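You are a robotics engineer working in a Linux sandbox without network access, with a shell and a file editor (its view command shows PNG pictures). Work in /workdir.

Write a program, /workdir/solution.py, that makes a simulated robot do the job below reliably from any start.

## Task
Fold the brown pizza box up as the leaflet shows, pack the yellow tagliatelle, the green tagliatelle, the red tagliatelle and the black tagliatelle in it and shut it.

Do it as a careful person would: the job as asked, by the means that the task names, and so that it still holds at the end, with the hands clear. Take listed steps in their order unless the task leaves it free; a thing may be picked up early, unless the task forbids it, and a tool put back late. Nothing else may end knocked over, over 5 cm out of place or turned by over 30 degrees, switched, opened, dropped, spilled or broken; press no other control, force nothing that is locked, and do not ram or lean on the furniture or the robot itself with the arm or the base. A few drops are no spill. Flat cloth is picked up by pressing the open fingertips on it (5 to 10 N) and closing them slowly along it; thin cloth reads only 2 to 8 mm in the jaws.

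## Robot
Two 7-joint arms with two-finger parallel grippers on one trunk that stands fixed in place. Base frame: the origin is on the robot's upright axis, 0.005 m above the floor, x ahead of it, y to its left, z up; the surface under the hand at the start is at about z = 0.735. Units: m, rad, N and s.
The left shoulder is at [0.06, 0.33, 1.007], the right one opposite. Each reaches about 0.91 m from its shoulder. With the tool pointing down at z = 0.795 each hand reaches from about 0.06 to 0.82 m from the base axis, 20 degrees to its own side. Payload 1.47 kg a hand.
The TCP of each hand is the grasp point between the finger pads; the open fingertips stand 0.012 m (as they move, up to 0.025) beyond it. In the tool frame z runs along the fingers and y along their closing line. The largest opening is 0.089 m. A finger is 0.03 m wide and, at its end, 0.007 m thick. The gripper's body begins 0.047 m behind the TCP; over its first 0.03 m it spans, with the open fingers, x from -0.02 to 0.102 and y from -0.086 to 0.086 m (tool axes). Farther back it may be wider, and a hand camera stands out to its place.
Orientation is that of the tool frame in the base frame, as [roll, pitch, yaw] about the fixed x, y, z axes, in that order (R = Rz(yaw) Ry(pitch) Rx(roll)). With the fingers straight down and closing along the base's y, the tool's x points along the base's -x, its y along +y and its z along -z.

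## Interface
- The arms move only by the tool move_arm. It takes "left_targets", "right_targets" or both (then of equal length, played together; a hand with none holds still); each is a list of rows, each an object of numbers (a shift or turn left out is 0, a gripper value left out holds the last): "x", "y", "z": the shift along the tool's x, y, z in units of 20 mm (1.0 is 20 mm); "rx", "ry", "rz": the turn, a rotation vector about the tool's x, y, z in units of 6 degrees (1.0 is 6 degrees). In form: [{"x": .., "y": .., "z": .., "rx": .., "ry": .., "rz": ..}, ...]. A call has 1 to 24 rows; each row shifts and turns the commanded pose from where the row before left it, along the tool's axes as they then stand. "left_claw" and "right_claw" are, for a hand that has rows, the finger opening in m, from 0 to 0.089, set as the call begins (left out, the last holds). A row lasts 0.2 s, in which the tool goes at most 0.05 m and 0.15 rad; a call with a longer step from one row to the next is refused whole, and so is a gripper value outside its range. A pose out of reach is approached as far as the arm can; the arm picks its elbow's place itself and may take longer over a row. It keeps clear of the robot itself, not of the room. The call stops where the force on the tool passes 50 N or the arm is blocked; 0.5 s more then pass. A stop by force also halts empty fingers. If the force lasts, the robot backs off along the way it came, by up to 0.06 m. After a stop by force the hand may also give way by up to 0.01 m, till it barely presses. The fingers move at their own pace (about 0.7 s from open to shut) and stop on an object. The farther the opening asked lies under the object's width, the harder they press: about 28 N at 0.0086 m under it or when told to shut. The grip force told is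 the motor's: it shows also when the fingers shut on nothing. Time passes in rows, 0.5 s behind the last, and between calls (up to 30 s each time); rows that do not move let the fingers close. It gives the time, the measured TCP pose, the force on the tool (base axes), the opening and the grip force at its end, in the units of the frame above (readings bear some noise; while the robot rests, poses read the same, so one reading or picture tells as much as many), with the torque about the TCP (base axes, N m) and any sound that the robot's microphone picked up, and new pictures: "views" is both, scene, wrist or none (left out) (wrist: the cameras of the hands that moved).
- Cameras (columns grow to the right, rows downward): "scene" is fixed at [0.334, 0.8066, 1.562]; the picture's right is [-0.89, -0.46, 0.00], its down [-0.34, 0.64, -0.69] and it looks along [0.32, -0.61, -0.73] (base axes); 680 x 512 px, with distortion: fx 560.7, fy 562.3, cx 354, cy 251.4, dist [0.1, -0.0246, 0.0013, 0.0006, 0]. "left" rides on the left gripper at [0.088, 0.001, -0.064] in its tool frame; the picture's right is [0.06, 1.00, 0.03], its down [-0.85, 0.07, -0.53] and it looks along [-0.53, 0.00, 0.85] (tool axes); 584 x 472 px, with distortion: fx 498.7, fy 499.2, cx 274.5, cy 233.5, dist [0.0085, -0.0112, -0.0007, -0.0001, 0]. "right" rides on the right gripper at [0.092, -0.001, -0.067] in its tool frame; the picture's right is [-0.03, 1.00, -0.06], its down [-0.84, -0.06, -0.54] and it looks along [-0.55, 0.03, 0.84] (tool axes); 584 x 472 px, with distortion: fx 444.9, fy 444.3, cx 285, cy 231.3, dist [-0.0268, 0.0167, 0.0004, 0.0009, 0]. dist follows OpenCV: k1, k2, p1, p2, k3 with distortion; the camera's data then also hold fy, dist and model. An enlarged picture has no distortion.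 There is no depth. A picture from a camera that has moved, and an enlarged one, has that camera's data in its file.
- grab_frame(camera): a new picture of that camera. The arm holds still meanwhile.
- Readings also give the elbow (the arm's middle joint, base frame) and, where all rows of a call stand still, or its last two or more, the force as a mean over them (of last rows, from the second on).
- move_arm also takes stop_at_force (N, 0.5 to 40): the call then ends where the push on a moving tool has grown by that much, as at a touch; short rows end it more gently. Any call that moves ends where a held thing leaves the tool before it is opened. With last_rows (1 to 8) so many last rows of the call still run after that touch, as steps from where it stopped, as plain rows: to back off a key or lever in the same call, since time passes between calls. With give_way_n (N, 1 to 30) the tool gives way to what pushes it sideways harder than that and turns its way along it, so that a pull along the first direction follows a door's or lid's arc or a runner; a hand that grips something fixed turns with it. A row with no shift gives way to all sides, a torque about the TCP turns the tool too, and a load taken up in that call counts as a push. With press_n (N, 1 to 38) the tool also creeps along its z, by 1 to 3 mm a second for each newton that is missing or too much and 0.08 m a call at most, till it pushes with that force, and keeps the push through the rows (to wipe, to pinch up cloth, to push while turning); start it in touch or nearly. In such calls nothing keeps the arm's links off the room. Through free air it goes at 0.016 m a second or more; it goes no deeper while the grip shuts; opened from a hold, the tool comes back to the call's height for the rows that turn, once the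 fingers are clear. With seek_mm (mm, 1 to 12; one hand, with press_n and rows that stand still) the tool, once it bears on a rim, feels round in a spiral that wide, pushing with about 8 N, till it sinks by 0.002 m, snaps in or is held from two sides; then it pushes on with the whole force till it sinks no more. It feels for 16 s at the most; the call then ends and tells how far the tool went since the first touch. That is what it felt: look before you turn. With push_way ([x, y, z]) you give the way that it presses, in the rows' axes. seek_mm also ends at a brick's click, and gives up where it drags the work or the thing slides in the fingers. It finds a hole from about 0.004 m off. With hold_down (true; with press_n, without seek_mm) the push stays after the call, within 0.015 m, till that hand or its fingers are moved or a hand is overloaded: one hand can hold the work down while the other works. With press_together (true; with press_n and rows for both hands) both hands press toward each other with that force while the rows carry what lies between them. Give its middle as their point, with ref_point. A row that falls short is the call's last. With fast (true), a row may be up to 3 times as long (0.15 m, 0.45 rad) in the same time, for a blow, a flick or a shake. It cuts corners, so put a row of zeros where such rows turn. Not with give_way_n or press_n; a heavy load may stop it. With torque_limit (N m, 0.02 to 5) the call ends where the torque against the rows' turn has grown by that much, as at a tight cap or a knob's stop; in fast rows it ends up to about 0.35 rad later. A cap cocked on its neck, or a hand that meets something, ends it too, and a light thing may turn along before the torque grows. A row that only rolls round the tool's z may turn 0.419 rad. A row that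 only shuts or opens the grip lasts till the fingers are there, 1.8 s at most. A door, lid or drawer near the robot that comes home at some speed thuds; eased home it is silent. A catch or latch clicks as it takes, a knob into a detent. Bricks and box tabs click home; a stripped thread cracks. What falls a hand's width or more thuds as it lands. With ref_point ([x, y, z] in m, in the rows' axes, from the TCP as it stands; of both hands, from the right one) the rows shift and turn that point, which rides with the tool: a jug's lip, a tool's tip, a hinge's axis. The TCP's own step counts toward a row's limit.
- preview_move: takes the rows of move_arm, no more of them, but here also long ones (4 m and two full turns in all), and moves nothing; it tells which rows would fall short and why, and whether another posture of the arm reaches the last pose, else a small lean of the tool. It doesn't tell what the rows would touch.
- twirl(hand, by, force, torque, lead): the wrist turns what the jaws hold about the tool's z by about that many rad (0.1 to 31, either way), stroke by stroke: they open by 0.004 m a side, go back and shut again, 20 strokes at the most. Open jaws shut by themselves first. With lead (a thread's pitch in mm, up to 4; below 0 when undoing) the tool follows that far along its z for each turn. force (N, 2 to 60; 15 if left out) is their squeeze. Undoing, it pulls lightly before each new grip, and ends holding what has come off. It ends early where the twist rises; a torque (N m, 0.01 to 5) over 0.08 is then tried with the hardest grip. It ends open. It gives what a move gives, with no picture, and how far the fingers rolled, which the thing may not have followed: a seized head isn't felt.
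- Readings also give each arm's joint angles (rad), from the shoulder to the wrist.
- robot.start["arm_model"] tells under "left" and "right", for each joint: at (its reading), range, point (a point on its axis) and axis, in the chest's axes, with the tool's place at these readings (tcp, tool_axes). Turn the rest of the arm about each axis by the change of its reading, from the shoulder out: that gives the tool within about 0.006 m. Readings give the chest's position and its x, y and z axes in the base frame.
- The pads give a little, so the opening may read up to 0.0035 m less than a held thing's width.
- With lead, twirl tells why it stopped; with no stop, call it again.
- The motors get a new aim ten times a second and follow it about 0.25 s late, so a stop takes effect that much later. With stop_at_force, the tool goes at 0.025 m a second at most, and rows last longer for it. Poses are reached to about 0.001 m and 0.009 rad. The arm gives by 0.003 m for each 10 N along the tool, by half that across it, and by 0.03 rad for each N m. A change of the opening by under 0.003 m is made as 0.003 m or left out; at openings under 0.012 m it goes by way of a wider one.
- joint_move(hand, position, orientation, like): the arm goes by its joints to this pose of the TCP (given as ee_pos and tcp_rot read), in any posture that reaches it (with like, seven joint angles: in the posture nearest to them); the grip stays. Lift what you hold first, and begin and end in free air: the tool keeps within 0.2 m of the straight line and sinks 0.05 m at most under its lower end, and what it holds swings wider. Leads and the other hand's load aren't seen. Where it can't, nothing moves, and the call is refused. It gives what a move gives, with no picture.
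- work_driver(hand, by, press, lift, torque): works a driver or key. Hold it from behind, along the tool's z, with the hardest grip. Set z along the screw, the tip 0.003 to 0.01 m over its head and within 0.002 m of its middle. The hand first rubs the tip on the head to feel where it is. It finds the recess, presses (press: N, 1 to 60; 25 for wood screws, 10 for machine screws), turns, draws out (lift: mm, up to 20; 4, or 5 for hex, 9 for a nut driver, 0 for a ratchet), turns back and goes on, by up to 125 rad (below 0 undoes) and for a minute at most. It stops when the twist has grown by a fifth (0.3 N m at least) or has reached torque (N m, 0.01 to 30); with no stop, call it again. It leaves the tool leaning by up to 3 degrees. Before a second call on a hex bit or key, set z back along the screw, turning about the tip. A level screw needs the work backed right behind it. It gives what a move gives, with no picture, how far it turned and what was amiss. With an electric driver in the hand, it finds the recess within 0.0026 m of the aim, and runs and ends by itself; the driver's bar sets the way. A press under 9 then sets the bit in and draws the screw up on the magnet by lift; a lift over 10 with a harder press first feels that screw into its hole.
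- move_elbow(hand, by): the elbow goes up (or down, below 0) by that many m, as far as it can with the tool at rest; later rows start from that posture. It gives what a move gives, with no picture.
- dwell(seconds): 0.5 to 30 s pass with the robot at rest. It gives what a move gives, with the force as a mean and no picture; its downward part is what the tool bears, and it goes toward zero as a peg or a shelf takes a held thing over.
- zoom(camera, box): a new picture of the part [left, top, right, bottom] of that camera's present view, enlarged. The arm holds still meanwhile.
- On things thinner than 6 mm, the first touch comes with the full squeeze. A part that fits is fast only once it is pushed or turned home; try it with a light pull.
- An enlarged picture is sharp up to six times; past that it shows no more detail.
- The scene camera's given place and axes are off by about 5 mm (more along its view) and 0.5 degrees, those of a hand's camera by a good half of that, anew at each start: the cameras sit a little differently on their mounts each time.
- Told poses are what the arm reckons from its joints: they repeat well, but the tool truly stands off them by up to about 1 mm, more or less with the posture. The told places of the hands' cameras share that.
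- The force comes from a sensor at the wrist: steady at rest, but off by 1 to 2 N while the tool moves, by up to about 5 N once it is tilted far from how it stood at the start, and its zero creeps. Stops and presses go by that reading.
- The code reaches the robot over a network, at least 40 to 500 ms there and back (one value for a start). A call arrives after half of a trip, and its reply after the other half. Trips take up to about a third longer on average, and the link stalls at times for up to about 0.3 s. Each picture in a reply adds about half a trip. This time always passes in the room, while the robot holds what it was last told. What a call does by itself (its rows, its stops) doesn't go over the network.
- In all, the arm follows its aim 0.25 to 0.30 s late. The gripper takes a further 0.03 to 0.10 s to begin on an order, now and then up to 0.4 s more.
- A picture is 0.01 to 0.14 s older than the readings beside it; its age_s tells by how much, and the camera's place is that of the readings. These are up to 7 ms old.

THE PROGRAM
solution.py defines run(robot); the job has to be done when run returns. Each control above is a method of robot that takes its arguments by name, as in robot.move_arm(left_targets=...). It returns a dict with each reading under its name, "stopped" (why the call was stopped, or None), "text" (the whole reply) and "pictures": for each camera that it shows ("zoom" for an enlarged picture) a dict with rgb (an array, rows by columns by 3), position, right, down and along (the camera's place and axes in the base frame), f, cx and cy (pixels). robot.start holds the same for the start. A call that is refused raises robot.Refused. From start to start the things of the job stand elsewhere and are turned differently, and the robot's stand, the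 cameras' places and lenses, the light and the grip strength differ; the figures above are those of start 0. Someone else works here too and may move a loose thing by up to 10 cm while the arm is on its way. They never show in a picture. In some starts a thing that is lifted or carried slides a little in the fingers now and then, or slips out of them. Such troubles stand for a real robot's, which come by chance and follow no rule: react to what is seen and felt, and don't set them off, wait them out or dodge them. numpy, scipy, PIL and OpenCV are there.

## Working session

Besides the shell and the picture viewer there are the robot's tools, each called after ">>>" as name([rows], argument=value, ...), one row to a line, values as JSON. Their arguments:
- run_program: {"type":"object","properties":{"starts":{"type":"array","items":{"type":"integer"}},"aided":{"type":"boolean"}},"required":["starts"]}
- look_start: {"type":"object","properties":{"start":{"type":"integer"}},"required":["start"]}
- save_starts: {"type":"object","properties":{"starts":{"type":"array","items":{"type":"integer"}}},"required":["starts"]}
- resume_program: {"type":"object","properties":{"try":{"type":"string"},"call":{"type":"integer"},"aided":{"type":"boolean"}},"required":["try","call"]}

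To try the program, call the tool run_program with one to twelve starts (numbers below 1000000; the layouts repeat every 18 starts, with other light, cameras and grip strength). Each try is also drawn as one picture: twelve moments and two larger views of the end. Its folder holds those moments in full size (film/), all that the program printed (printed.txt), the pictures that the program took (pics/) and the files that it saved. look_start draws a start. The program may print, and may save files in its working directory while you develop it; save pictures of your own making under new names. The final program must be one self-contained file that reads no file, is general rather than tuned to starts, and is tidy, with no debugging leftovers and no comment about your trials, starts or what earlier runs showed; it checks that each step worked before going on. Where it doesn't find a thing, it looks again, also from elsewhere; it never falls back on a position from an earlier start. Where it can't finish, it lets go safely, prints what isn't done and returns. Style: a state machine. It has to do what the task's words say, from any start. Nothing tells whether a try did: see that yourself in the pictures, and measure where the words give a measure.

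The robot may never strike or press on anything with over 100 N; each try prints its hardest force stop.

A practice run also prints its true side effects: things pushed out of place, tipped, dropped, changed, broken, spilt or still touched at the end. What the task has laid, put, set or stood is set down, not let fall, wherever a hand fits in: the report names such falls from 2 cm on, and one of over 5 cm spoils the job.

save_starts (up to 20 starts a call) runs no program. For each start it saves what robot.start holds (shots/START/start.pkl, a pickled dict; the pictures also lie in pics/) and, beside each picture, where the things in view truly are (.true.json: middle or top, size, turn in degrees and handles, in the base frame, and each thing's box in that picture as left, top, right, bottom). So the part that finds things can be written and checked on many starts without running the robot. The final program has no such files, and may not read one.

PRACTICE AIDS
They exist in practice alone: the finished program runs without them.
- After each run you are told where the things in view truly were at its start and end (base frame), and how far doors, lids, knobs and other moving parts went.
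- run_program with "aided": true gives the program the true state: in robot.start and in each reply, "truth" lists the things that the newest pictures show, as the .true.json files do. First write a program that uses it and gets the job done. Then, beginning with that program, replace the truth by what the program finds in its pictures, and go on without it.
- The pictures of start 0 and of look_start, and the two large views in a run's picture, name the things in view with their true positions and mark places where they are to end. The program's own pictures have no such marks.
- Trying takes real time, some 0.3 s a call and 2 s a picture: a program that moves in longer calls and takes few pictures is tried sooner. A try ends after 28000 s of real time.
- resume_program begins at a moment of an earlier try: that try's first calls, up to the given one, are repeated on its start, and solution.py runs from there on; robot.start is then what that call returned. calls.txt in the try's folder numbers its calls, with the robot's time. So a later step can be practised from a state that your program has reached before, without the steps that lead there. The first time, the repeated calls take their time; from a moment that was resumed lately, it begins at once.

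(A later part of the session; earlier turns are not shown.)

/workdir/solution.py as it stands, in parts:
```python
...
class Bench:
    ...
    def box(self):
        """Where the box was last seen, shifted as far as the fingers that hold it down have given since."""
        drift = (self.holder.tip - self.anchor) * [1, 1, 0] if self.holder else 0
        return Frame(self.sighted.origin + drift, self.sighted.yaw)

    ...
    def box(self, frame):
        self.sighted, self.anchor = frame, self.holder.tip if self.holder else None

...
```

>>> run_program(starts=[360,361,362,363,364,365])

```text
start 360: the program ran to its end; ended at 751 s after 319 calls; force stops 0; side effects: none; picture: runs/070_start360/film.png
truly, at the start (base frame, m): brown pizza box middle [0.629, 0.198, 0.737], turned -15.0 degrees; tagliatelle middle [0.782, -0.044, 0.748], turned 110.0 degrees; brown pizza box inside top [0.629, 0.2, 0.738], turned -15.0 degrees; tagliatelle middle [0.484, -0.199, 0.748], turned 35.0 degrees; tagliatelle middle [0.632, -0.234, 0.748], turned 165.0 degrees; tagliatelle middle [0.65, -0.148, 0.748], turned -124.0 degrees; brown pizza box left front ear middle [0.496, 0.117, 0.737], turned to -0.0 degrees (shut 90.0, open 0.0); brown pizza box left side middle [0.524, 0.226, 0.737], turned to -0.0 degrees (shut 90.0, open 0.0); brown pizza box front wall middle [0.6, 0.089, 0.737], turned to -0.0 degrees (shut 90.0, open 0.0); brown pizza box wall top middle [0.592, 0.06, 0.737], turned to -0.0 degrees (shut 90.0, open 0.0); brown pizza box left back ear middle [0.553, 0.335, 0.737], turned to 0.0 degrees (shut 90.0, open 0.0); brown pizza box inner wall middle [0.585, 0.031, 0.737], turned to -0.0 degrees (shut 90.0, open 0.0);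 brown pizza box back wall middle [0.658, 0.308, 0.737], turned to -0.0 degrees (shut 90.0, open 0.0); brown pizza box right front ear middle [0.705, 0.062, 0.737], turned to -0.0 degrees (shut 90.0, open 0.0); brown pizza box right side middle [0.734, 0.17, 0.737], turned to -0.0 degrees (shut 90.0, open 0.0); brown pizza box left lid wing middle [0.592, 0.44, 0.737], turned to 0.0 degrees (shut 90.0, open 0.0)
truly, at the end (base frame, m): brown pizza box middle [0.546, -0.004, 0.737], turned 3.0 degrees; brown pizza box wall top middle [0.551, -0.088, 0.79], turned to 91.6 degrees (shut 90.0, open 0.0); brown pizza box front wall middle [0.551, -0.091, 0.764], turned to 89.5 degrees (shut 90.0, open 0.0); brown pizza box inner wall middle [0.551, -0.084, 0.764], turned to 87.6 degrees (shut 90.0, open 0.0); brown pizza box lid flap middle [0.55, -0.08, 0.766], turned to 86.9 degrees (shut 90.0, open 0.0); brown pizza box left front ear middle [0.499, -0.091, 0.764], turned to 89.6 degrees (shut 90.0, open 0.0); brown pizza box lid middle [0.545, 0.003, 0.789], turned to 92.8 degrees (shut 90.0, open 0.0); brown pizza box right lid wing middle [0.62, 0.004, 0.769], turned to 96.0 degrees (shut 90.0, open 0.0); brown pizza box left lid wing middle [0.469, -0.005, 0.769], turned to 92.2 degrees (shut 90.0, open 0.0); brown pizza box right side middle [0.627, 0.001, 0.764], turned to 89.6 degrees (shut 90.0, open 0.0); brown pizza box left side middle [0.464, -0.009, 0.764], turned to 89.6 degrees (shut 90.0, open 0.0); brown pizza box back wall middle [0.54, 0.083, 0.764], turned to 87.7 degrees (shut 90.0, open 0.0); yellow salt vial middle [0.957, -0.109, 0.79], turned 178.0 degrees
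truly, parts that move: brown pizza box left front ear turns from 90 (shut) to 0 (open) degrees: -0 at the start, -78.8 to 164.1 on the way, 89.6 at the end; brown pizza box left side turns from 90 (shut) to 0 (open) degrees: -0 at the start, -0.1 to 162.1 on the way, 89.6 at the end; brown pizza box front wall turns from 90 (shut) to 0 (open) degrees: -0 at the start, -0.1 to 90.5 on the way, 89.5 at the end; brown pizza box wall top turns from 90 (shut) to 0 (open) degrees: -0 at the start, -0.1 to 92.9 on the way, 91.6 at the end; brown pizza box left back ear turns from 90 (shut) to 0 (open) degrees: 0 at the start, -78.8 to 166.6 on the way, 89.5 at the end; brown pizza box inner wall turns from 90 (shut) to 0 (open) degrees: -0 at the start, -0 to 127.9 on the way, 87.6 at the end; brown pizza box back wall turns from 90 (shut) to 0 (open) degrees: -0 at the start, -0.2 to 90.5 on the way, 87.7 at the end; brown pizza box right front ear turns from 90 (shut) to 0 (open) degrees: -0 at the start, -78.9 to 164.2 on the way, 89.6 at the end

start 361: the program ran to its end; ended at 660 s after 324 calls; force stops 0; side effects: none; picture: runs/070_start361/film.png
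truly, at the start (base frame, m): brown pizza box middle [0.544, 0.11, 0.744], turned 20.0 degrees; tagliatelle middle [0.538, -0.153, 0.755], turned -131.0 degrees; brown pizza box inside top [0.543, 0.111, 0.745], turned 20.0 degrees; tagliatelle middle [0.704, -0.163, 0.755], turned 91.0 degrees; tagliatelle middle [0.55, -0.369, 0.755], turned 77.0 degrees; tagliatelle middle [0.63, -0.305, 0.755], turned -145.0 degrees; brown pizza box left side middle [0.442, 0.073, 0.744], turned to 0.0 degrees (shut 90.0, open 0.0); brown pizza box left back ear middle [0.404, 0.179, 0.744], turned to 0.0 degrees (shut 90.0, open 0.0); brown pizza box left front ear middle [0.48, -0.033, 0.744], turned to -0.0 degrees (shut 90.0, open 0.0); brown pizza box back wall middle [0.506, 0.216, 0.744], turned to -0.0 degrees (shut 90.0, open 0.0); brown pizza box front wall middle [0.582, 0.003, 0.744], turned to -0.0 degrees (shut 90.0, open 0.0); brown pizza box wall top middle [0.592, -0.025, 0.744], turned to -0.0 degrees (shut 90.0, open 0.0); chilli oil bottle middle [0.596, -0.53, 0.843], turned 82.0 degrees; brown pizza box inner wall middle [0.602, -0.053, 0.744], turned to -0.0 degrees (shut 90.0, open 0.0); brown pizza box right side middle [0.646, 0.146, 0.744], turned to -0.0 degrees (shut 90.0, open 0.0); brown pizza box left lid wing middle [0.376, 0.288, 0.744], turned to -0.0 degrees (shut 90.0, open 0.0)
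truly, at the end (base frame, m): brown pizza box middle [0.517, 0.013, 0.744], turned 0.0 degrees; brown pizza box wall top middle [0.518, -0.07, 0.797], turned to 87.8 degrees (shut 90.0, open 0.0); brown pizza box front wall middle [0.518, -0.074, 0.77], turned to 89.5 degrees (shut 90.0, open 0.0); brown pizza box inner wall middle [0.518, -0.066, 0.771], turned to 91.4 degrees (shut 90.0, open 0.0); brown pizza box lid flap middle [0.518, -0.062, 0.774], turned to 87.1 degrees (shut 90.0, open 0.0); brown pizza box lid middle [0.517, 0.02, 0.796], turned to 92.6 degrees (shut 90.0, open 0.0); brown pizza box left lid wing middle [0.441, 0.017, 0.776], turned to 91.4 degrees (shut 90.0, open 0.0); brown pizza box left side middle [0.436, 0.013, 0.77], turned to 89.3 degrees (shut 90.0, open 0.0); brown pizza box right lid wing middle [0.594, 0.017, 0.776], turned to 90.3 degrees (shut 90.0, open 0.0); brown pizza box right side middle [0.599, 0.014, 0.77], turned to 89.3 degrees (shut 90.0, open 0.0); pink salt vial middle [0.766, -0.305, 0.797], turned 25.0 degrees; brown pizza box left back ear middle [0.465, 0.097, 0.77], turned to 89.5 degrees (shut 90.0, open 0.0); brown pizza box back wall middle [0.517, 0.101, 0.77], turned to 87.6 degrees (shut 90.0, open 0.0)
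truly, parts that move: brown pizza box left side turns from 90 (shut) to 0 (open) degrees: 0 at the start, -0.1 to 162 on the way, 89.3 at the end; brown pizza box left back ear turns from 90 (shut) to 0 (open) degrees: 0 at the start, -78.9 to 165.9 on the way, 89.5 at the end; brown pizza box left front ear turns from 90 (shut) to 0 (open) degrees: -0 at the start, -78.9 to 160.8 on the way, 89.6 at the end; brown pizza box back wall turns from 90 (shut) to 0 (open) degrees: -0 at the start, -0.1 to 90.5 on the way, 87.6 at the end; brown pizza box front wall turns from 90 (shut) to 0 (open) degrees: -0 at the start, -0.1 to 91.2 on the way, 89.5 at the end; brown pizza box wall top turns from 90 (shut) to 0 (open) degrees: -0 at the start, -0.1 to 89.5 on the way, 87.8 at the end; brown pizza box inner wall turns from 90 (shut) to 0 (open) degrees: -0 at the start, -0 to 122.7 on the way, 91.4 at the end; brown pizza box right side turns from 90 (shut) to 0 (open) degrees: -0 at the start, -0 to 161.2 on the way, 89.3 at the end

start 362: the program ran to its end; ended at 729 s after 334 calls; force stops 0; side effects: none; picture: runs/070_start362/film.png
truly, at the start (base frame, m): brown pizza box middle [0.604, 0.054, 0.75], turned -28.0 degrees; tagliatelle middle [0.722, -0.119, 0.762], turned 56.0 degrees; brown pizza box inside top [0.605, 0.056, 0.752], turned -28.0 degrees; tagliatelle middle [0.499, -0.39, 0.762], turned -109.0 degrees; tagliatelle middle [0.536, -0.2, 0.762], turned -117.0 degrees; tagliatelle middle [0.79, -0.236, 0.762], turned 18.0 degrees; brown pizza box left front ear middle [0.456, 0.006, 0.75], turned to -0.0 degrees (shut 90.0, open 0.0); brown pizza box left side middle [0.509, 0.105, 0.75], turned to -0.0 degrees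 (shut 90.0, open 0.0); brown pizza box left back ear middle [0.562, 0.204, 0.75], turned to 0.0 degrees (shut 90.0, open 0.0); brown pizza box front wall middle [0.551, -0.046, 0.75], turned to -0.0 degrees (shut 90.0, open 0.0); pink salt vial middle [0.499, -0.513, 0.804], turned 72.0 degrees; brown pizza box wall top middle [0.537, -0.072, 0.75], turned to -0.0 degrees (shut 90.0, open 0.0); pink salt rock middle [0.39, -0.559, 0.803], turned -2.0 degrees; brown pizza box inner wall middle [0.523, -0.098, 0.75], turned to -0.0 degrees (shut 90.0, open 0.0); brown pizza box back wall middle [0.657, 0.155, 0.75], turned to -0.0 degrees (shut 90.0, open 0.0)
truly, at the end (base frame, m): brown pizza box middle [0.539, -0.01, 0.75], turned -1.0 degrees; brown pizza box wall top middle [0.538, -0.094, 0.804], turned to 88.1 degrees (shut 90.0, open 0.0); brown pizza box front wall middle [0.538, -0.097, 0.777], turned to 89.5 degrees (shut 90.0, open 0.0); brown pizza box inner wall middle [0.538, -0.09, 0.777], turned to 91.1 degrees (shut 90.0, open 0.0); brown pizza box lid flap middle [0.538, -0.086, 0.779], turned to 86.6 degrees (shut 90.0, open 0.0); brown pizza box lid middle [0.54, -0.003, 0.802], turned to 93.1 degrees (shut 90.0, open 0.0); brown pizza box right lid wing middle [0.616, -0.008, 0.782], turned to 91.5 degrees (shut 90.0, open 0.0); brown pizza box left lid wing middle [0.463, -0.005, 0.782], turned to 91.7 degrees (shut 90.0, open 0.0); brown pizza box right side middle [0.621, -0.012, 0.777], turned to 89.4 degrees (shut 90.0, open 0.0); brown pizza box left side middle [0.458, -0.009, 0.777], turned to 89.4 degrees (shut 90.0, open 0.0); pink salt vial middle [0.499, -0.513, 0.804], turned 72.0 degrees; brown pizza box back wall middle [0.541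, 0.077, 0.777], turned to 87.7 degrees (shut 90.0, open 0.0); pink salt rock middle [0.39, -0.559, 0.803], turned -2.0 degrees; herb oil bottle middle [0.935, -0.242, 0.85], turned -33.0 degrees
truly, parts that move: brown pizza box left front ear turns from 90 (shut) to 0 (open) degrees: -0 at the start, -78.9 to 165.7 on the way, 89.6 at the end; brown pizza box left side turns from 90 (shut) to 0 (open) degrees: -0 at the start, -0 to 162 on the way, 89.4 at the end; brown pizza box left back ear turns from 90 (shut) to 0 (open) degrees: 0 at the start, -78.9 to 166.5 on the way, 89.5 at the end; brown pizza box front wall turns from 90 (shut) to 0 (open) degrees: -0 at the start, -0.2 to 90.6 on the way, 89.5 at the end; brown pizza box wall top turns from 90 (shut) to 0 (open) degrees: -0 at the start, -0.1 to 89.8 on the way, 88.1 at the end; brown pizza box inner wall turns from 90 (shut) to 0 (open) degrees: -0 at the start, -0 to 124.7 on the way, 91.1 at the end; brown pizza box back wall turns from 90 (shut) to 0 (open) degrees: -0 at the start, -0 to 90.5 on the way, 87.7 at the end; brown pizza box left lid wing turns from 90 (shut) to 0 (open) degrees: 0 at the start, 0 to 172 on the way, 91.7 at the end

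start 363: the program ran to its end; ended at 628 s after 320 calls; force stops 0; side effects: none; picture: runs/070_start363/film.png
truly, at the start (base frame, m): brown pizza box middle [0.606, 0.094, 0.743], turned 16.0 degrees; tagliatelle middle [0.729, -0.275, 0.755], turned -160.0 degrees; brown pizza box inside top [0.605, 0.095, 0.745], turned 16.0 degrees; tagliatelle middle [0.605, -0.296, 0.755], turned -48.0 degrees; tagliatelle middle [0.68, -0.174, 0.755], turned -74.0 degrees; tagliatelle middle [0.537, -0.193, 0.755], turned -28.0 degrees; herb oil bottle middle [0.674, -0.41, 0.842], turned -115.0 degrees; brown pizza box left side middle [0.502, 0.063, 0.743], turned to 0.0 degrees (shut 90.0, open 0.0); brown pizza box left back ear middle [0.47, 0.171, 0.743], turned to 0.0 degrees (shut 90.0, open 0.0); brown pizza box left front ear middle [0.534, -0.045, 0.743], turned to -0.0 degrees (shut 90.0, open 0.0); brown pizza box left lid wing middle [0.448, 0.281, 0.743], turned to 0.0 degrees (shut 90.0, open 0.0); brown pizza box back wall middle [0.574, 0.202, 0.743], turned to -0.0 degrees (shut 90.0, open 0.0); brown pizza box front wall middle [0.638, -0.015, 0.743], turned to -0.0 degrees (shut 90.0, open 0.0); brown pizza box lid middle [0.543, 0.306, 0.743], turned to -0.0 degrees (shut 90.0, open 0.0); brown pizza box inner wall middle [0.654, -0.072, 0.743], turned to -0.0 degrees (shut 90.0, open 0.0); brown pizza box wall top middle [0.646, -0.044, 0.743], turned to -0.0 degrees (shut 90.0, open 0.0)
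truly, at the end (base frame, m): brown pizza box middle [0.557, -0.015, 0.743], turned 5.0 degrees; brown pizza box wall top middle [0.564, -0.098, 0.796], turned to 87.6 degrees (shut 90.0, open 0.0); brown pizza box front wall middle [0.564, -0.101, 0.77], turned to 89.5 degrees (shut 90.0, open 0.0); brown pizza box inner wall middle [0.563, -0.094, 0.77], turned to 91.7 degrees (shut 90.0, open 0.0); brown pizza box lid flap middle [0.563, -0.09, 0.773], turned to 87.0 degrees (shut 90.0, open 0.0); herb oil bottle middle [0.674, -0.41, 0.842], turned -115.0 degrees; brown pizza box lid middle [0.557, -0.007, 0.796], turned to 92.8 degrees (shut 90.0, open 0.0); brown pizza box left lid wing middle [0.48, -0.017, 0.775], turned to 89.7 degrees (shut 90.0, open 0.0); brown pizza box right lid wing middle [0.634, -0.005, 0.775], turned to 88.8 degrees (shut 90.0, open 0.0); brown pizza box left side middle [0.476, -0.021, 0.77], turned to 89.3 degrees (shut 90.0, open 0.0); brown pizza box right side middle [0.639, -0.008, 0.77], turned to 89.3 degrees (shut 90.0, open 0.0); green salt vial middle [0.817, -0.438, 0.797], turned 59.0 degrees; brown pizza box back wall middle [0.55, 0.073, 0.77], turned to 87.6 degrees (shut 90.0, open 0.0)
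truly, parts that move: brown pizza box left side turns from 90 (shut) to 0 (open) degrees: 0 at the start, -0.1 to 161.6 on the way, 89.3 at the end; brown pizza box left back ear turns from 90 (shut) to 0 (open) degrees: 0 at the start, -78.3 to 165.2 on the way, 89.5 at the end; brown pizza box left front ear turns from 90 (shut) to 0 (open) degrees: -0 at the start, -78.4 to 160.7 on the way, 89.6 at the end; brown pizza box left lid wing turns from 90 (shut) to 0 (open) degrees: 0 at the start, 0 to 171.5 on the way, 89.7 at the end; brown pizza box back wall turns from 90 (shut) to 0 (open) degrees: -0 at the start, -0 to 90.5 on the way, 87.6 at the end; brown pizza box front wall turns from 90 (shut) to 0 (open) degrees: -0 at the start, -0 to 91.4 on the way, 89.5 at the end; brown pizza box lid turns from 90 (shut) to 0 (open) degrees: -0 at the start, -0.5 to 92.8 on the way, 92.8 at the end; brown pizza box inner wall turns from 90 (shut) to 0 (open) degrees: -0 at the start, -0 to 122.6 on the way, 91.7 at the end

start 364: the program ran to its end; ended at 713 s after 323 calls; force stops 1, the hardest at 50 N; side effects: none; picture: runs/070_start364/film.png
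truly, at the start (base frame, m): brown pizza box middle [0.61, 0.265, 0.74], turned 29.0 degrees; tagliatelle middle [0.6, -0.186, 0.752], turned 76.0 degrees; brown pizza box inside top [0.609, 0.266, 0.742], turned 29.0 degrees; tagliatelle middle [0.681, -0.094, 0.752], turned -146.0 degrees; tagliatelle middle [0.57, 0.007, 0.752], turned 27.0 degrees; tagliatelle middle [0.799, -0.108, 0.752], turned -153.0 degrees; brown pizza box left side middle [0.515, 0.213, 0.74], turned to 0.0 degrees (shut 90.0, open 0.0); brown pizza box left back ear middle [0.461, 0.311, 0.74], turned to 0.0 degrees (shut 90.0, open 0.0); yellow salt vial middle [0.68, -0.29, 0.794], turned -80.0 degrees; brown pizza box left front ear middle [0.569, 0.114, 0.74], turned to -0.0 degrees (shut 90.0, open 0.0); brown pizza box left lid wing middle [0.416, 0.415, 0.74], turned to 0.0 degrees (shut 90.0, open 0.0); brown pizza box back wall middle [0.555, 0.364, 0.74], turned to -0.0 degrees (shut 90.0, open 0.0); brown pizza box front wall middle [0.664, 0.166, 0.74], turned to -0.0 degrees (shut 90.0, open 0.0); brown pizza box lid middle [0.503, 0.459, 0.74], turned to -0.0 degrees (shut 90.0, open 0.0); brown pizza box wall top middle [0.679, 0.139, 0.74], turned to -0.0 degrees (shut 90.0, open 0.0); brown pizza box inner wall middle [0.693, 0.114, 0.74], turned to -0.0 degrees (shut 90.0, open 0.0)
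truly, at the end (base frame, m): brown pizza box middle [0.585, 0.149, 0.74], turned 3.0 degrees; brown pizza box wall top middle [0.59, 0.066, 0.793], turned to 84.4 degrees (shut 90.0, open 0.0); brown pizza box front wall middle [0.59, 0.063, 0.767], turned to 89.5 degrees (shut 90.0, open 0.0); brown pizza box inner wall middle [0.589, 0.07, 0.768], turned to 94.7 degrees (shut 90.0, open 0.0); brown pizza box lid flap middle [0.589, 0.074, 0.767], turned to 86.1 degrees (shut 90.0, open 0.0); brown pizza box lid middle [0.584, 0.156, 0.791], turned to 93.7 degrees (shut 90.0, open 0.0); yellow salt vial middle [0.68, -0.29, 0.794], turned -80.0 degrees; brown pizza box left side middle [0.503, 0.144, 0.767], turned to 89.5 degrees (shut 90.0, open 0.0); brown pizza box left lid wing middle [0.507, 0.149, 0.77], turned to 90.1 degrees (shut 90.0, open 0.0); brown pizza box right lid wing middle [0.66, 0.158, 0.77], turned to 92.2 degrees (shut 90.0, open 0.0); brown pizza box right side middle [0.666, 0.154, 0.767], turned to 89.5 degrees (shut 90.0, open 0.0); red salt vial middle [0.821, -0.24, 0.794], turned 137.0 degrees; brown pizza box back wall middle [0.579, 0.237, 0.767], turned to 87.7 degrees (shut 90.0, open 0.0); tumbler middle [0.951, -0.176, 0.785], turned -33.0 degrees
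truly, parts that move: brown pizza box left side turns from 90 (shut) to 0 (open) degrees: 0 at the start, 0 to 162.1 on the way, 89.5 at the end; brown pizza box left back ear turns from 90 (shut) to 0 (open) degrees: 0 at the start, -78.8 to 165.9 on the way, 89.6 at the end; brown pizza box left front ear turns from 90 (shut) to 0 (open) degrees: -0 at the start, -78.8 to 160.7 on the way, 89.6 at the end; brown pizza box left lid wing turns from 90 (shut) to 0 (open) degrees: 0 at the start, 0 to 172 on the way, 90.1 at the end; brown pizza box back wall turns from 90 (shut) to 0 (open) degrees: -0 at the start, -0.1 to 90.5 on the way, 87.7 at the end; brown pizza box front wall turns from 90 (shut) to 0 (open) degrees: -0 at the start, -0.1 to 90.6 on the way, 89.5 at the end; brown pizza box lid turns from 90 (shut) to 0 (open) degrees: -0 at the start, -1.6 to 93.7 on the way, 93.7 at the end; brown pizza box wall top turns from 90 (shut) to 0 (open) degrees: -0 at the start, -0.1 to 87.5 on the way, 84.4 at the end

start 365: the program ran to its end; ended at 709 s after 325 calls; force stops 0; side effects: none; picture: runs/070_start365/film.png
truly, at the start (base frame, m): brown pizza box middle [0.506, 0.111, 0.743], turned 4.0 degrees; tagliatelle middle [0.606, -0.122, 0.755], turned -168.0 degrees; brown pizza box inside top [0.506, 0.113, 0.744], turned 4.0 degrees; tagliatelle middle [0.66, -0.338, 0.755], turned 7.0 degrees; tagliatelle middle [0.719, -0.097, 0.755], turned 76.0 degrees; tagliatelle middle [0.727, -0.189, 0.755], turned -147.0 degrees; brown pizza box left side middle [0.398, 0.103, 0.743], turned to -0.0 degrees (shut 90.0, open 0.0); brown pizza box left front ear middle [0.407, -0.01, 0.743], turned to -0.0 degrees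 (shut 90.0, open 0.0); brown pizza box front wall middle [0.514, -0.002, 0.743], turned to -0.0 degrees (shut 90.0, open 0.0); brown pizza box left back ear middle [0.389, 0.215, 0.743], turned to 0.0 degrees (shut 90.0, open 0.0); brown pizza box back wall middle [0.497, 0.224, 0.743], turned to -0.0 degrees (shut 90.0, open 0.0); brown pizza box wall top middle [0.517, -0.032, 0.743], turned to -0.0 degrees (shut 90.0, open 0.0); brown pizza box right side middle [0.614, 0.119, 0.743], turned to -0.0 degrees (shut 90.0, open 0.0); brown pizza box inner wall middle [0.519, -0.061, 0.743], turned to -0.0 degrees (shut 90.0, open 0.0); brown pizza box right front ear middle [0.622, 0.007, 0.743], turned to -0.0 degrees (shut 90.0, open 0.0); brown pizza box right back ear middle [0.605, 0.231, 0.743], turned to 0.0 degrees (shut 90.0, open 0.0)
truly, at the end (base frame, m): brown pizza box middle [0.477, 0.089, 0.743], turned 3.0 degrees; brown pizza box wall top middle [0.481, 0.005, 0.796], turned to 88.4 degrees (shut 90.0, open 0.0); brown pizza box front wall middle [0.482, 0.002, 0.769], turned to 89.4 degrees (shut 90.0, open 0.0); brown pizza box inner wall middle [0.481, 0.009, 0.77], turned to 90.8 degrees (shut 90.0, open 0.0); brown pizza box lid flap middle [0.481, 0.014, 0.774], turned to 87.2 degrees (shut 90.0, open 0.0); brown pizza box lid middle [0.476, 0.096, 0.796], turned to 92.5 degrees (shut 90.0, open 0.0); brown pizza box left lid wing middle [0.4, 0.088, 0.775], turned to 91.0 degrees (shut 90.0, open 0.0); brown pizza box right lid wing middle [0.553, 0.097, 0.775], turned to 90.8 degrees (shut 90.0, open 0.0); brown pizza box left side middle [0.395, 0.084, 0.769], turned to 89.3 degrees (shut 90.0, open 0.0); brown pizza box right side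 middle [0.559, 0.093, 0.769], turned to 89.3 degrees (shut 90.0, open 0.0); brown pizza box back wall middle [0.472, 0.176, 0.769], turned to 87.6 degrees (shut 90.0, open 0.0); chilli oil bottle middle [0.782, -0.337, 0.842], turned 70.0 degrees; herb oil bottle middle [0.782, -0.452, 0.842], turned 24.0 degrees
truly, parts that move: brown pizza box left side turns from 90 (shut) to 0 (open) degrees: -0 at the start, -0 to 161 on the way, 89.3 at the end; brown pizza box left front ear turns from 90 (shut) to 0 (open) degrees: -0 at the start, -76 to 160.7 on the way, 89.6 at the end; brown pizza box front wall turns from 90 (shut) to 0 (open) degrees: -0 at the start, -0.1 to 91.3 on the way, 89.4 at the end; brown pizza box left back ear turns from 90 (shut) to 0 (open) degrees: 0 at the start, -76 to 166.3 on the way, 89.5 at the end; brown pizza box back wall turns from 90 (shut) to 0 (open) degrees: -0 at the start, -0.1 to 90.5 on the way, 87.6 at the end; brown pizza box wall top turns from 90 (shut) to 0 (open) degrees: -0 at the start, -0.1 to 89.8 on the way, 88.4 at the end; brown pizza box right side turns from 90 (shut) to 0 (open) degrees: -0 at the start, -0 to 160.5 on the way, 89.3 at the end; brown pizza box inner wall turns from 90 (shut) to 0 (open) degrees: -0 at the start, -1 to 122.8 on the way, 90.8 at the end
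```

```bash
cd /workdir && cp solution.py tmp/final_070.py
cat > dev/ends.py <<'E'
import sys,glob,numpy as np,cv2
from PIL import Image
cols=[]
for d in sorted(glob.glob(f'/workdir/runs/{sys.argv[1]}_*')):
    fs=sorted(glob.glob(d+'/pics/*_left.png'))[-2:]
    im=np.vstack([np.array(Image.open(f).convert('RGB'))[80:370,110:430] for f in fs])
    cv2.putText(im,d.split('start')[1],(5,25),0,0.8,(255,255,255),2);cols.append(im)
Image.fromarray(np.hstack(cols)).resize((260*len(cols),471),Image.LANCZOS).save('/workdir/tmp/ends.png')
E
python3 dev/ends.py 070
```

```text
(no output)
```

View /workdir/tmp/ends.png

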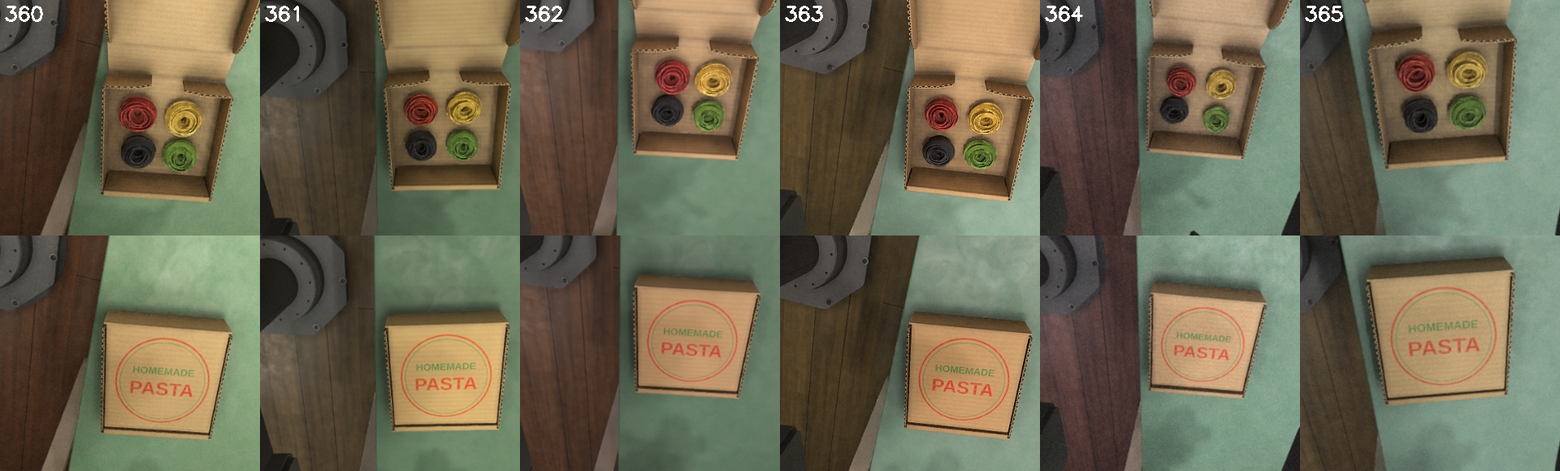

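>>> run_program(starts=[366,367,368,369,370,371,372,373,374,375,376,377])

```text
start 366: the program ran to its end; ended at 669 s after 321 calls; force stops 0; side effects: none; picture: runs/071_start366/film.png
truly, at the start (base frame, m): brown pizza box middle [0.558, 0.108, 0.738], turned 11.0 degrees; tagliatelle middle [0.506, -0.27, 0.748], turned -106.0 degrees; brown pizza box inside top [0.558, 0.11, 0.739], turned 11.0 degrees; tagliatelle middle [0.435, -0.095, 0.748], turned -33.0 degrees; tagliatelle middle [0.491, -0.141, 0.748], turned -178.0 degrees; tagliatelle middle [0.674, -0.159, 0.748], turned -96.0 degrees; brown pizza box right back ear middle [0.643, 0.239, 0.738], turned to 0.0 degrees (shut 90.0, open 0.0); brown pizza box back wall middle [0.536, 0.22, 0.738], turned to -0.0 degrees (shut 90.0, open 0.0); brown pizza box right side middle [0.664, 0.129, 0.738], turned to -0.0 degrees (shut 90.0, open 0.0); pizza box leaflet middle [0.827, 0.318, 0.869], turned -77.0 degrees; brown pizza box right lid wing middle [0.611, 0.348, 0.738], turned to 0.0 degrees (shut 90.0, open 0.0); brown pizza box lid middle [0.516, 0.326, 0.738], turned to 0.0 degrees (shut 90.0, open 0.0); brown pizza box left back ear middle [0.431, 0.198, 0.738], turned to 0.0 degrees (shut 90.0, open 0.0); brown pizza box right front ear middle [0.685, 0.018, 0.738], turned to -0.0 degrees (shut 90.0, open 0.0); brown pizza box left side middle [0.452, 0.088, 0.738], turned to -0.0 degrees (shut 90.0, open 0.0); brown pizza box left lid wing middle [0.419, 0.31, 0.738], turned to 0.0 degrees (shut 90.0, open 0.0)
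truly, at the end (base frame, m): brown pizza box middle [0.445, 0.118, 0.738], turned 3.0 degrees; brown pizza box wall top middle [0.45, 0.035, 0.791], turned to 88.4 degrees (shut 90.0, open 0.0); brown pizza box front wall middle [0.45, 0.032, 0.764], turned to 89.5 degrees (shut 90.0, open 0.0); brown pizza box inner wall middle [0.449, 0.039, 0.765], turned to 90.9 degrees (shut 90.0, open 0.0); brown pizza box lid flap middle [0.449, 0.043, 0.767], turned to 87.0 degrees (shut 90.0, open 0.0); brown pizza box left front ear middle [0.397, 0.032, 0.764], turned to 89.6 degrees (shut 90.0, open 0.0); brown pizza box lid middle [0.444, 0.126, 0.79], turned to 92.8 degrees (shut 90.0, open 0.0); brown pizza box left lid wing middle [0.368, 0.118, 0.769], turned to 90.3 degrees (shut 90.0, open 0.0); brown pizza box right lid wing middle [0.521, 0.127, 0.769], turned to 91.4 degrees (shut 90.0, open 0.0); brown pizza box left side middle [0.363, 0.114, 0.764], turned to 89.3 degrees (shut 90.0, open 0.0); brown pizza box right side middle [0.526, 0.123, 0.764], turned to 89.3 degrees (shut 90.0, open 0.0); brown pizza box back wall middle [0.439, 0.206, 0.764], turned to 87.6 degrees (shut 90.0, open 0.0); tumbler middle [0.491, -0.45, 0.782], turned 110.0 degrees
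truly, parts that move: brown pizza box right back ear turns from 90 (shut) to 0 (open) degrees: 0 at the start, -77.9 to 169.4 on the way, 89.5 at the end; brown pizza box back wall turns from 90 (shut) to 0 (open) degrees: -0 at the start, -0 to 90.5 on the way, 87.6 at the end; brown pizza box right side turns from 90 (shut) to 0 (open) degrees: -0 at the start, -0 to 161.3 on the way, 89.3 at the end; brown pizza box right lid wing turns from 90 (shut) to 0 (open) degrees: 0 at the start, 0 to 172 on the way, 91.4 at the end; brown pizza box lid turns from 90 (shut) to 0 (open) degrees: 0 at the start, -1.4 to 92.8 on the way, 92.8 at the end; brown pizza box left back ear turns from 90 (shut) to 0 (open) degrees: 0 at the start, -78.9 to 166.2 on the way, 89.5 at the end; brown pizza box right front ear turns from 90 (shut) to 0 (open) degrees: -0 at the start, -78 to 164.2 on the way, 89.6 at the end; brown pizza box left side turns from 90 (shut) to 0 (open) degrees: -0 at the start, -0.1 to 161.8 on the way, 89.3 at the end

start 367: the program ran to its end; ended at 639 s after 321 calls; force stops 0; side effects: none; picture: runs/071_start367/film.png
truly, at the start (base frame, m): brown pizza box middle [0.502, 0.117, 0.736], turned 21.0 degrees; tagliatelle middle [0.445, -0.412, 0.747], turned 85.0 degrees; brown pizza box inside top [0.501, 0.119, 0.737], turned 21.0 degrees; tagliatelle middle [0.543, -0.268, 0.747], turned 114.0 degrees; tagliatelle middle [0.523, -0.202, 0.747], turned -39.0 degrees; tagliatelle middle [0.42, -0.135, 0.747], turned 63.0 degrees; brown pizza box left side middle [0.401, 0.078, 0.736], turned to -0.0 degrees (shut 90.0, open 0.0); brown pizza box back wall middle [0.461, 0.223, 0.736], turned to -0.0 degrees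 (shut 90.0, open 0.0); brown pizza box left back ear middle [0.361, 0.183, 0.736], turned to 0.0 degrees (shut 90.0, open 0.0); brown pizza box front wall middle [0.542, 0.011, 0.736], turned to -0.0 degrees (shut 90.0, open 0.0); brown pizza box left front ear middle [0.441, -0.027, 0.736], turned to -0.0 degrees (shut 90.0, open 0.0); brown pizza box wall top middle [0.553, -0.017, 0.736], turned to -0.0 degrees (shut 90.0, open 0.0); brown pizza box right side middle [0.603, 0.156, 0.736], turned to -0.0 degrees (shut 90.0, open 0.0); brown pizza box inner wall middle [0.563, -0.044, 0.736], turned to -0.0 degrees (shut 90.0, open 0.0); black salt vial middle [0.587, -0.449, 0.789], turned 49.0 degrees; brown pizza box right back ear middle [0.562, 0.261, 0.736], turned to 0.0 degrees (shut 90.0, open 0.0)
truly, at the end (base frame, m): brown pizza box middle [0.452, 0.062, 0.736], turned -4.0 degrees; brown pizza box wall top middle [0.445, -0.021, 0.789], turned to 85.6 degrees (shut 90.0, open 0.0); brown pizza box front wall middle [0.445, -0.024, 0.763], turned to 89.5 degrees (shut 90.0, open 0.0); brown pizza box inner wall middle [0.446, -0.017, 0.763], turned to 93.6 degrees (shut 90.0, open 0.0); brown pizza box lid flap middle [0.446, -0.013, 0.767], turned to 88.0 degrees (shut 90.0, open 0.0); brown pizza box lid middle [0.452, 0.069, 0.789], turned to 91.9 degrees (shut 90.0, open 0.0); brown pizza box right lid wing middle [0.528, 0.059, 0.768], turned to 91.4 degrees (shut 90.0, open 0.0); brown pizza box left lid wing middle [0.375, 0.071, 0.768], turned to 89.6 degrees (shut 90.0, open 0.0); brown pizza box left side middle [0.37, 0.069, 0.763], turned to 89.3 degrees (shut 90.0, open 0.0); brown pizza box right side middle [0.533, 0.056, 0.763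], turned to 89.3 degrees (shut 90.0, open 0.0); brown pizza box back wall middle [0.459, 0.149, 0.763], turned to 88.2 degrees (shut 90.0, open 0.0); black salt vial middle [0.587, -0.449, 0.789], turned 49.0 degrees; red salt vial middle [0.484, -0.547, 0.789], turned 156.0 degrees
truly, parts that move: brown pizza box left side turns from 90 (shut) to 0 (open) degrees: -0 at the start, -0 to 160.8 on the way, 89.3 at the end; brown pizza box back wall turns from 90 (shut) to 0 (open) degrees: -0 at the start, -0.1 to 90.5 on the way, 88.2 at the end; brown pizza box left back ear turns from 90 (shut) to 0 (open) degrees: 0 at the start, -75.3 to 168.3 on the way, 89.5 at the end; brown pizza box front wall turns from 90 (shut) to 0 (open) degrees: -0 at the start, -0.2 to 91.5 on the way, 89.5 at the end; brown pizza box left front ear turns from 90 (shut) to 0 (open) degrees: -0 at the start, -75.3 to 161.7 on the way, 89.6 at the end; brown pizza box wall top turns from 90 (shut) to 0 (open) degrees: -0 at the start, -0.1 to 87.1 on the way, 85.6 at the end; brown pizza box right side turns from 90 (shut) to 0 (open) degrees: -0 at the start, -0 to 160.7 on the way, 89.3 at the end; brown pizza box inner wall turns from 90 (shut) to 0 (open) degrees: -0 at the start, -1 to 122.8 on the way, 93.6 at the end

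start 368: the program ran to its end; ended at 681 s after 331 calls; force stops 0; side effects: none; picture: runs/071_start368/film.png
truly, at the start (base frame, m): brown pizza box middle [0.529, 0.171, 0.736], turned 4.0 degrees; tagliatelle middle [0.634, -0.276, 0.748], turned -1.0 degrees; brown pizza box inside top [0.528, 0.172, 0.738], turned 4.0 degrees; tagliatelle middle [0.815, -0.207, 0.748], turned -60.0 degrees; tagliatelle middle [0.73, -0.077, 0.748], turned -120.0 degrees; tagliatelle middle [0.64, -0.145, 0.748], turned 172.0 degrees; brown pizza box left side middle [0.421, 0.163, 0.736], turned to -0.0 degrees (shut 90.0, open 0.0); brown pizza box left front ear middle [0.429, 0.05, 0.736], turned to -0.0 degrees (shut 90.0, open 0.0); red salt vial middle [0.462, -0.304, 0.79], turned -25.0 degrees; brown pizza box left back ear middle [0.413, 0.275, 0.736], turned to 0.0 degrees (shut 90.0, open 0.0); brown pizza box front wall middle [0.537, 0.058, 0.736], turned to -0.0 degrees (shut 90.0, open 0.0); brown pizza box back wall middle [0.52, 0.284, 0.736], turned to -0.0 degrees (shut 90.0, open 0.0); brown pizza box wall top middle [0.539, 0.028, 0.736], turned to -0.0 degrees (shut 90.0, open 0.0); brown pizza box inner wall middle [0.541, -0.002, 0.736], turned to -0.0 degrees (shut 90.0, open 0.0); brown pizza box right side middle [0.636, 0.179, 0.736], turned to -0.0 degrees (shut 90.0, open 0.0); brown pizza box right front ear middle [0.645, 0.066, 0.736], turned to -0.0 degrees (shut 90.0, open 0.0)
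truly, at the end (base frame, m): brown pizza box middle [0.514, 0.048, 0.736], turned 4.0 degrees; brown pizza box wall top middle [0.519, -0.035, 0.79], turned to 87.8 degrees (shut 90.0, open 0.0); red salt vial middle [0.462, -0.304, 0.79], turned -25.0 degrees; brown pizza box front wall middle [0.519, -0.038, 0.763], turned to 89.4 degrees (shut 90.0, open 0.0); brown pizza box inner wall middle [0.519, -0.031, 0.764], turned to 91.4 degrees (shut 90.0, open 0.0); brown pizza box lid flap middle [0.519, -0.028, 0.767], turned to 89.8 degrees (shut 90.0, open 0.0); brown pizza box lid middle [0.514, 0.053, 0.789], turned to 90.4 degrees (shut 90.0, open 0.0); brown pizza box right lid wing middle [0.59, 0.055, 0.768], turned to 91.5 degrees (shut 90.0, open 0.0); brown pizza box left lid wing middle [0.437, 0.045, 0.768], turned to 90.7 degrees (shut 90.0, open 0.0); brown pizza box right side middle [0.596, 0.053, 0.763], turned to 89.2 degrees (shut 90.0, open 0.0); brown pizza box left side middle [0.432, 0.043, 0.763], turned to 89.2 degrees (shut 90.0, open 0.0); pink salt rock middle [0.749, -0.319, 0.789], turned -151.0 degrees; brown pizza box back wall middle [0.509, 0.135, 0.763], turned to 89.9 degrees (shut 90.0, open 0.0)
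truly, parts that move: brown pizza box left side turns from 90 (shut) to 0 (open) degrees: -0 at the start, -0 to 160.1 on the way, 89.2 at the end; brown pizza box left front ear turns from 90 (shut) to 0 (open) degrees: -0 at the start, -72.7 to 161.2 on the way, 89.6 at the end; brown pizza box left back ear turns from 90 (shut) to 0 (open) degrees: 0 at the start, -72.6 to 167.3 on the way, 89.6 at the end; brown pizza box front wall turns from 90 (shut) to 0 (open) degrees: -0 at the start, -0.1 to 91.5 on the way, 89.4 at the end; brown pizza box back wall turns from 90 (shut) to 0 (open) degrees: -0 at the start, -0 to 90.5 on the way, 89.9 at the end; brown pizza box wall top turns from 90 (shut) to 0 (open) degrees: -0 at the start, -0.1 to 88 on the way, 87.8 at the end; brown pizza box inner wall turns from 90 (shut) to 0 (open) degrees: -0 at the start, -1.1 to 123 on the way, 91.4 at the end; brown pizza box right side turns from 90 (shut) to 0 (open) degrees: -0 at the start, -0 to 160.8 on the way, 89.2 at the end
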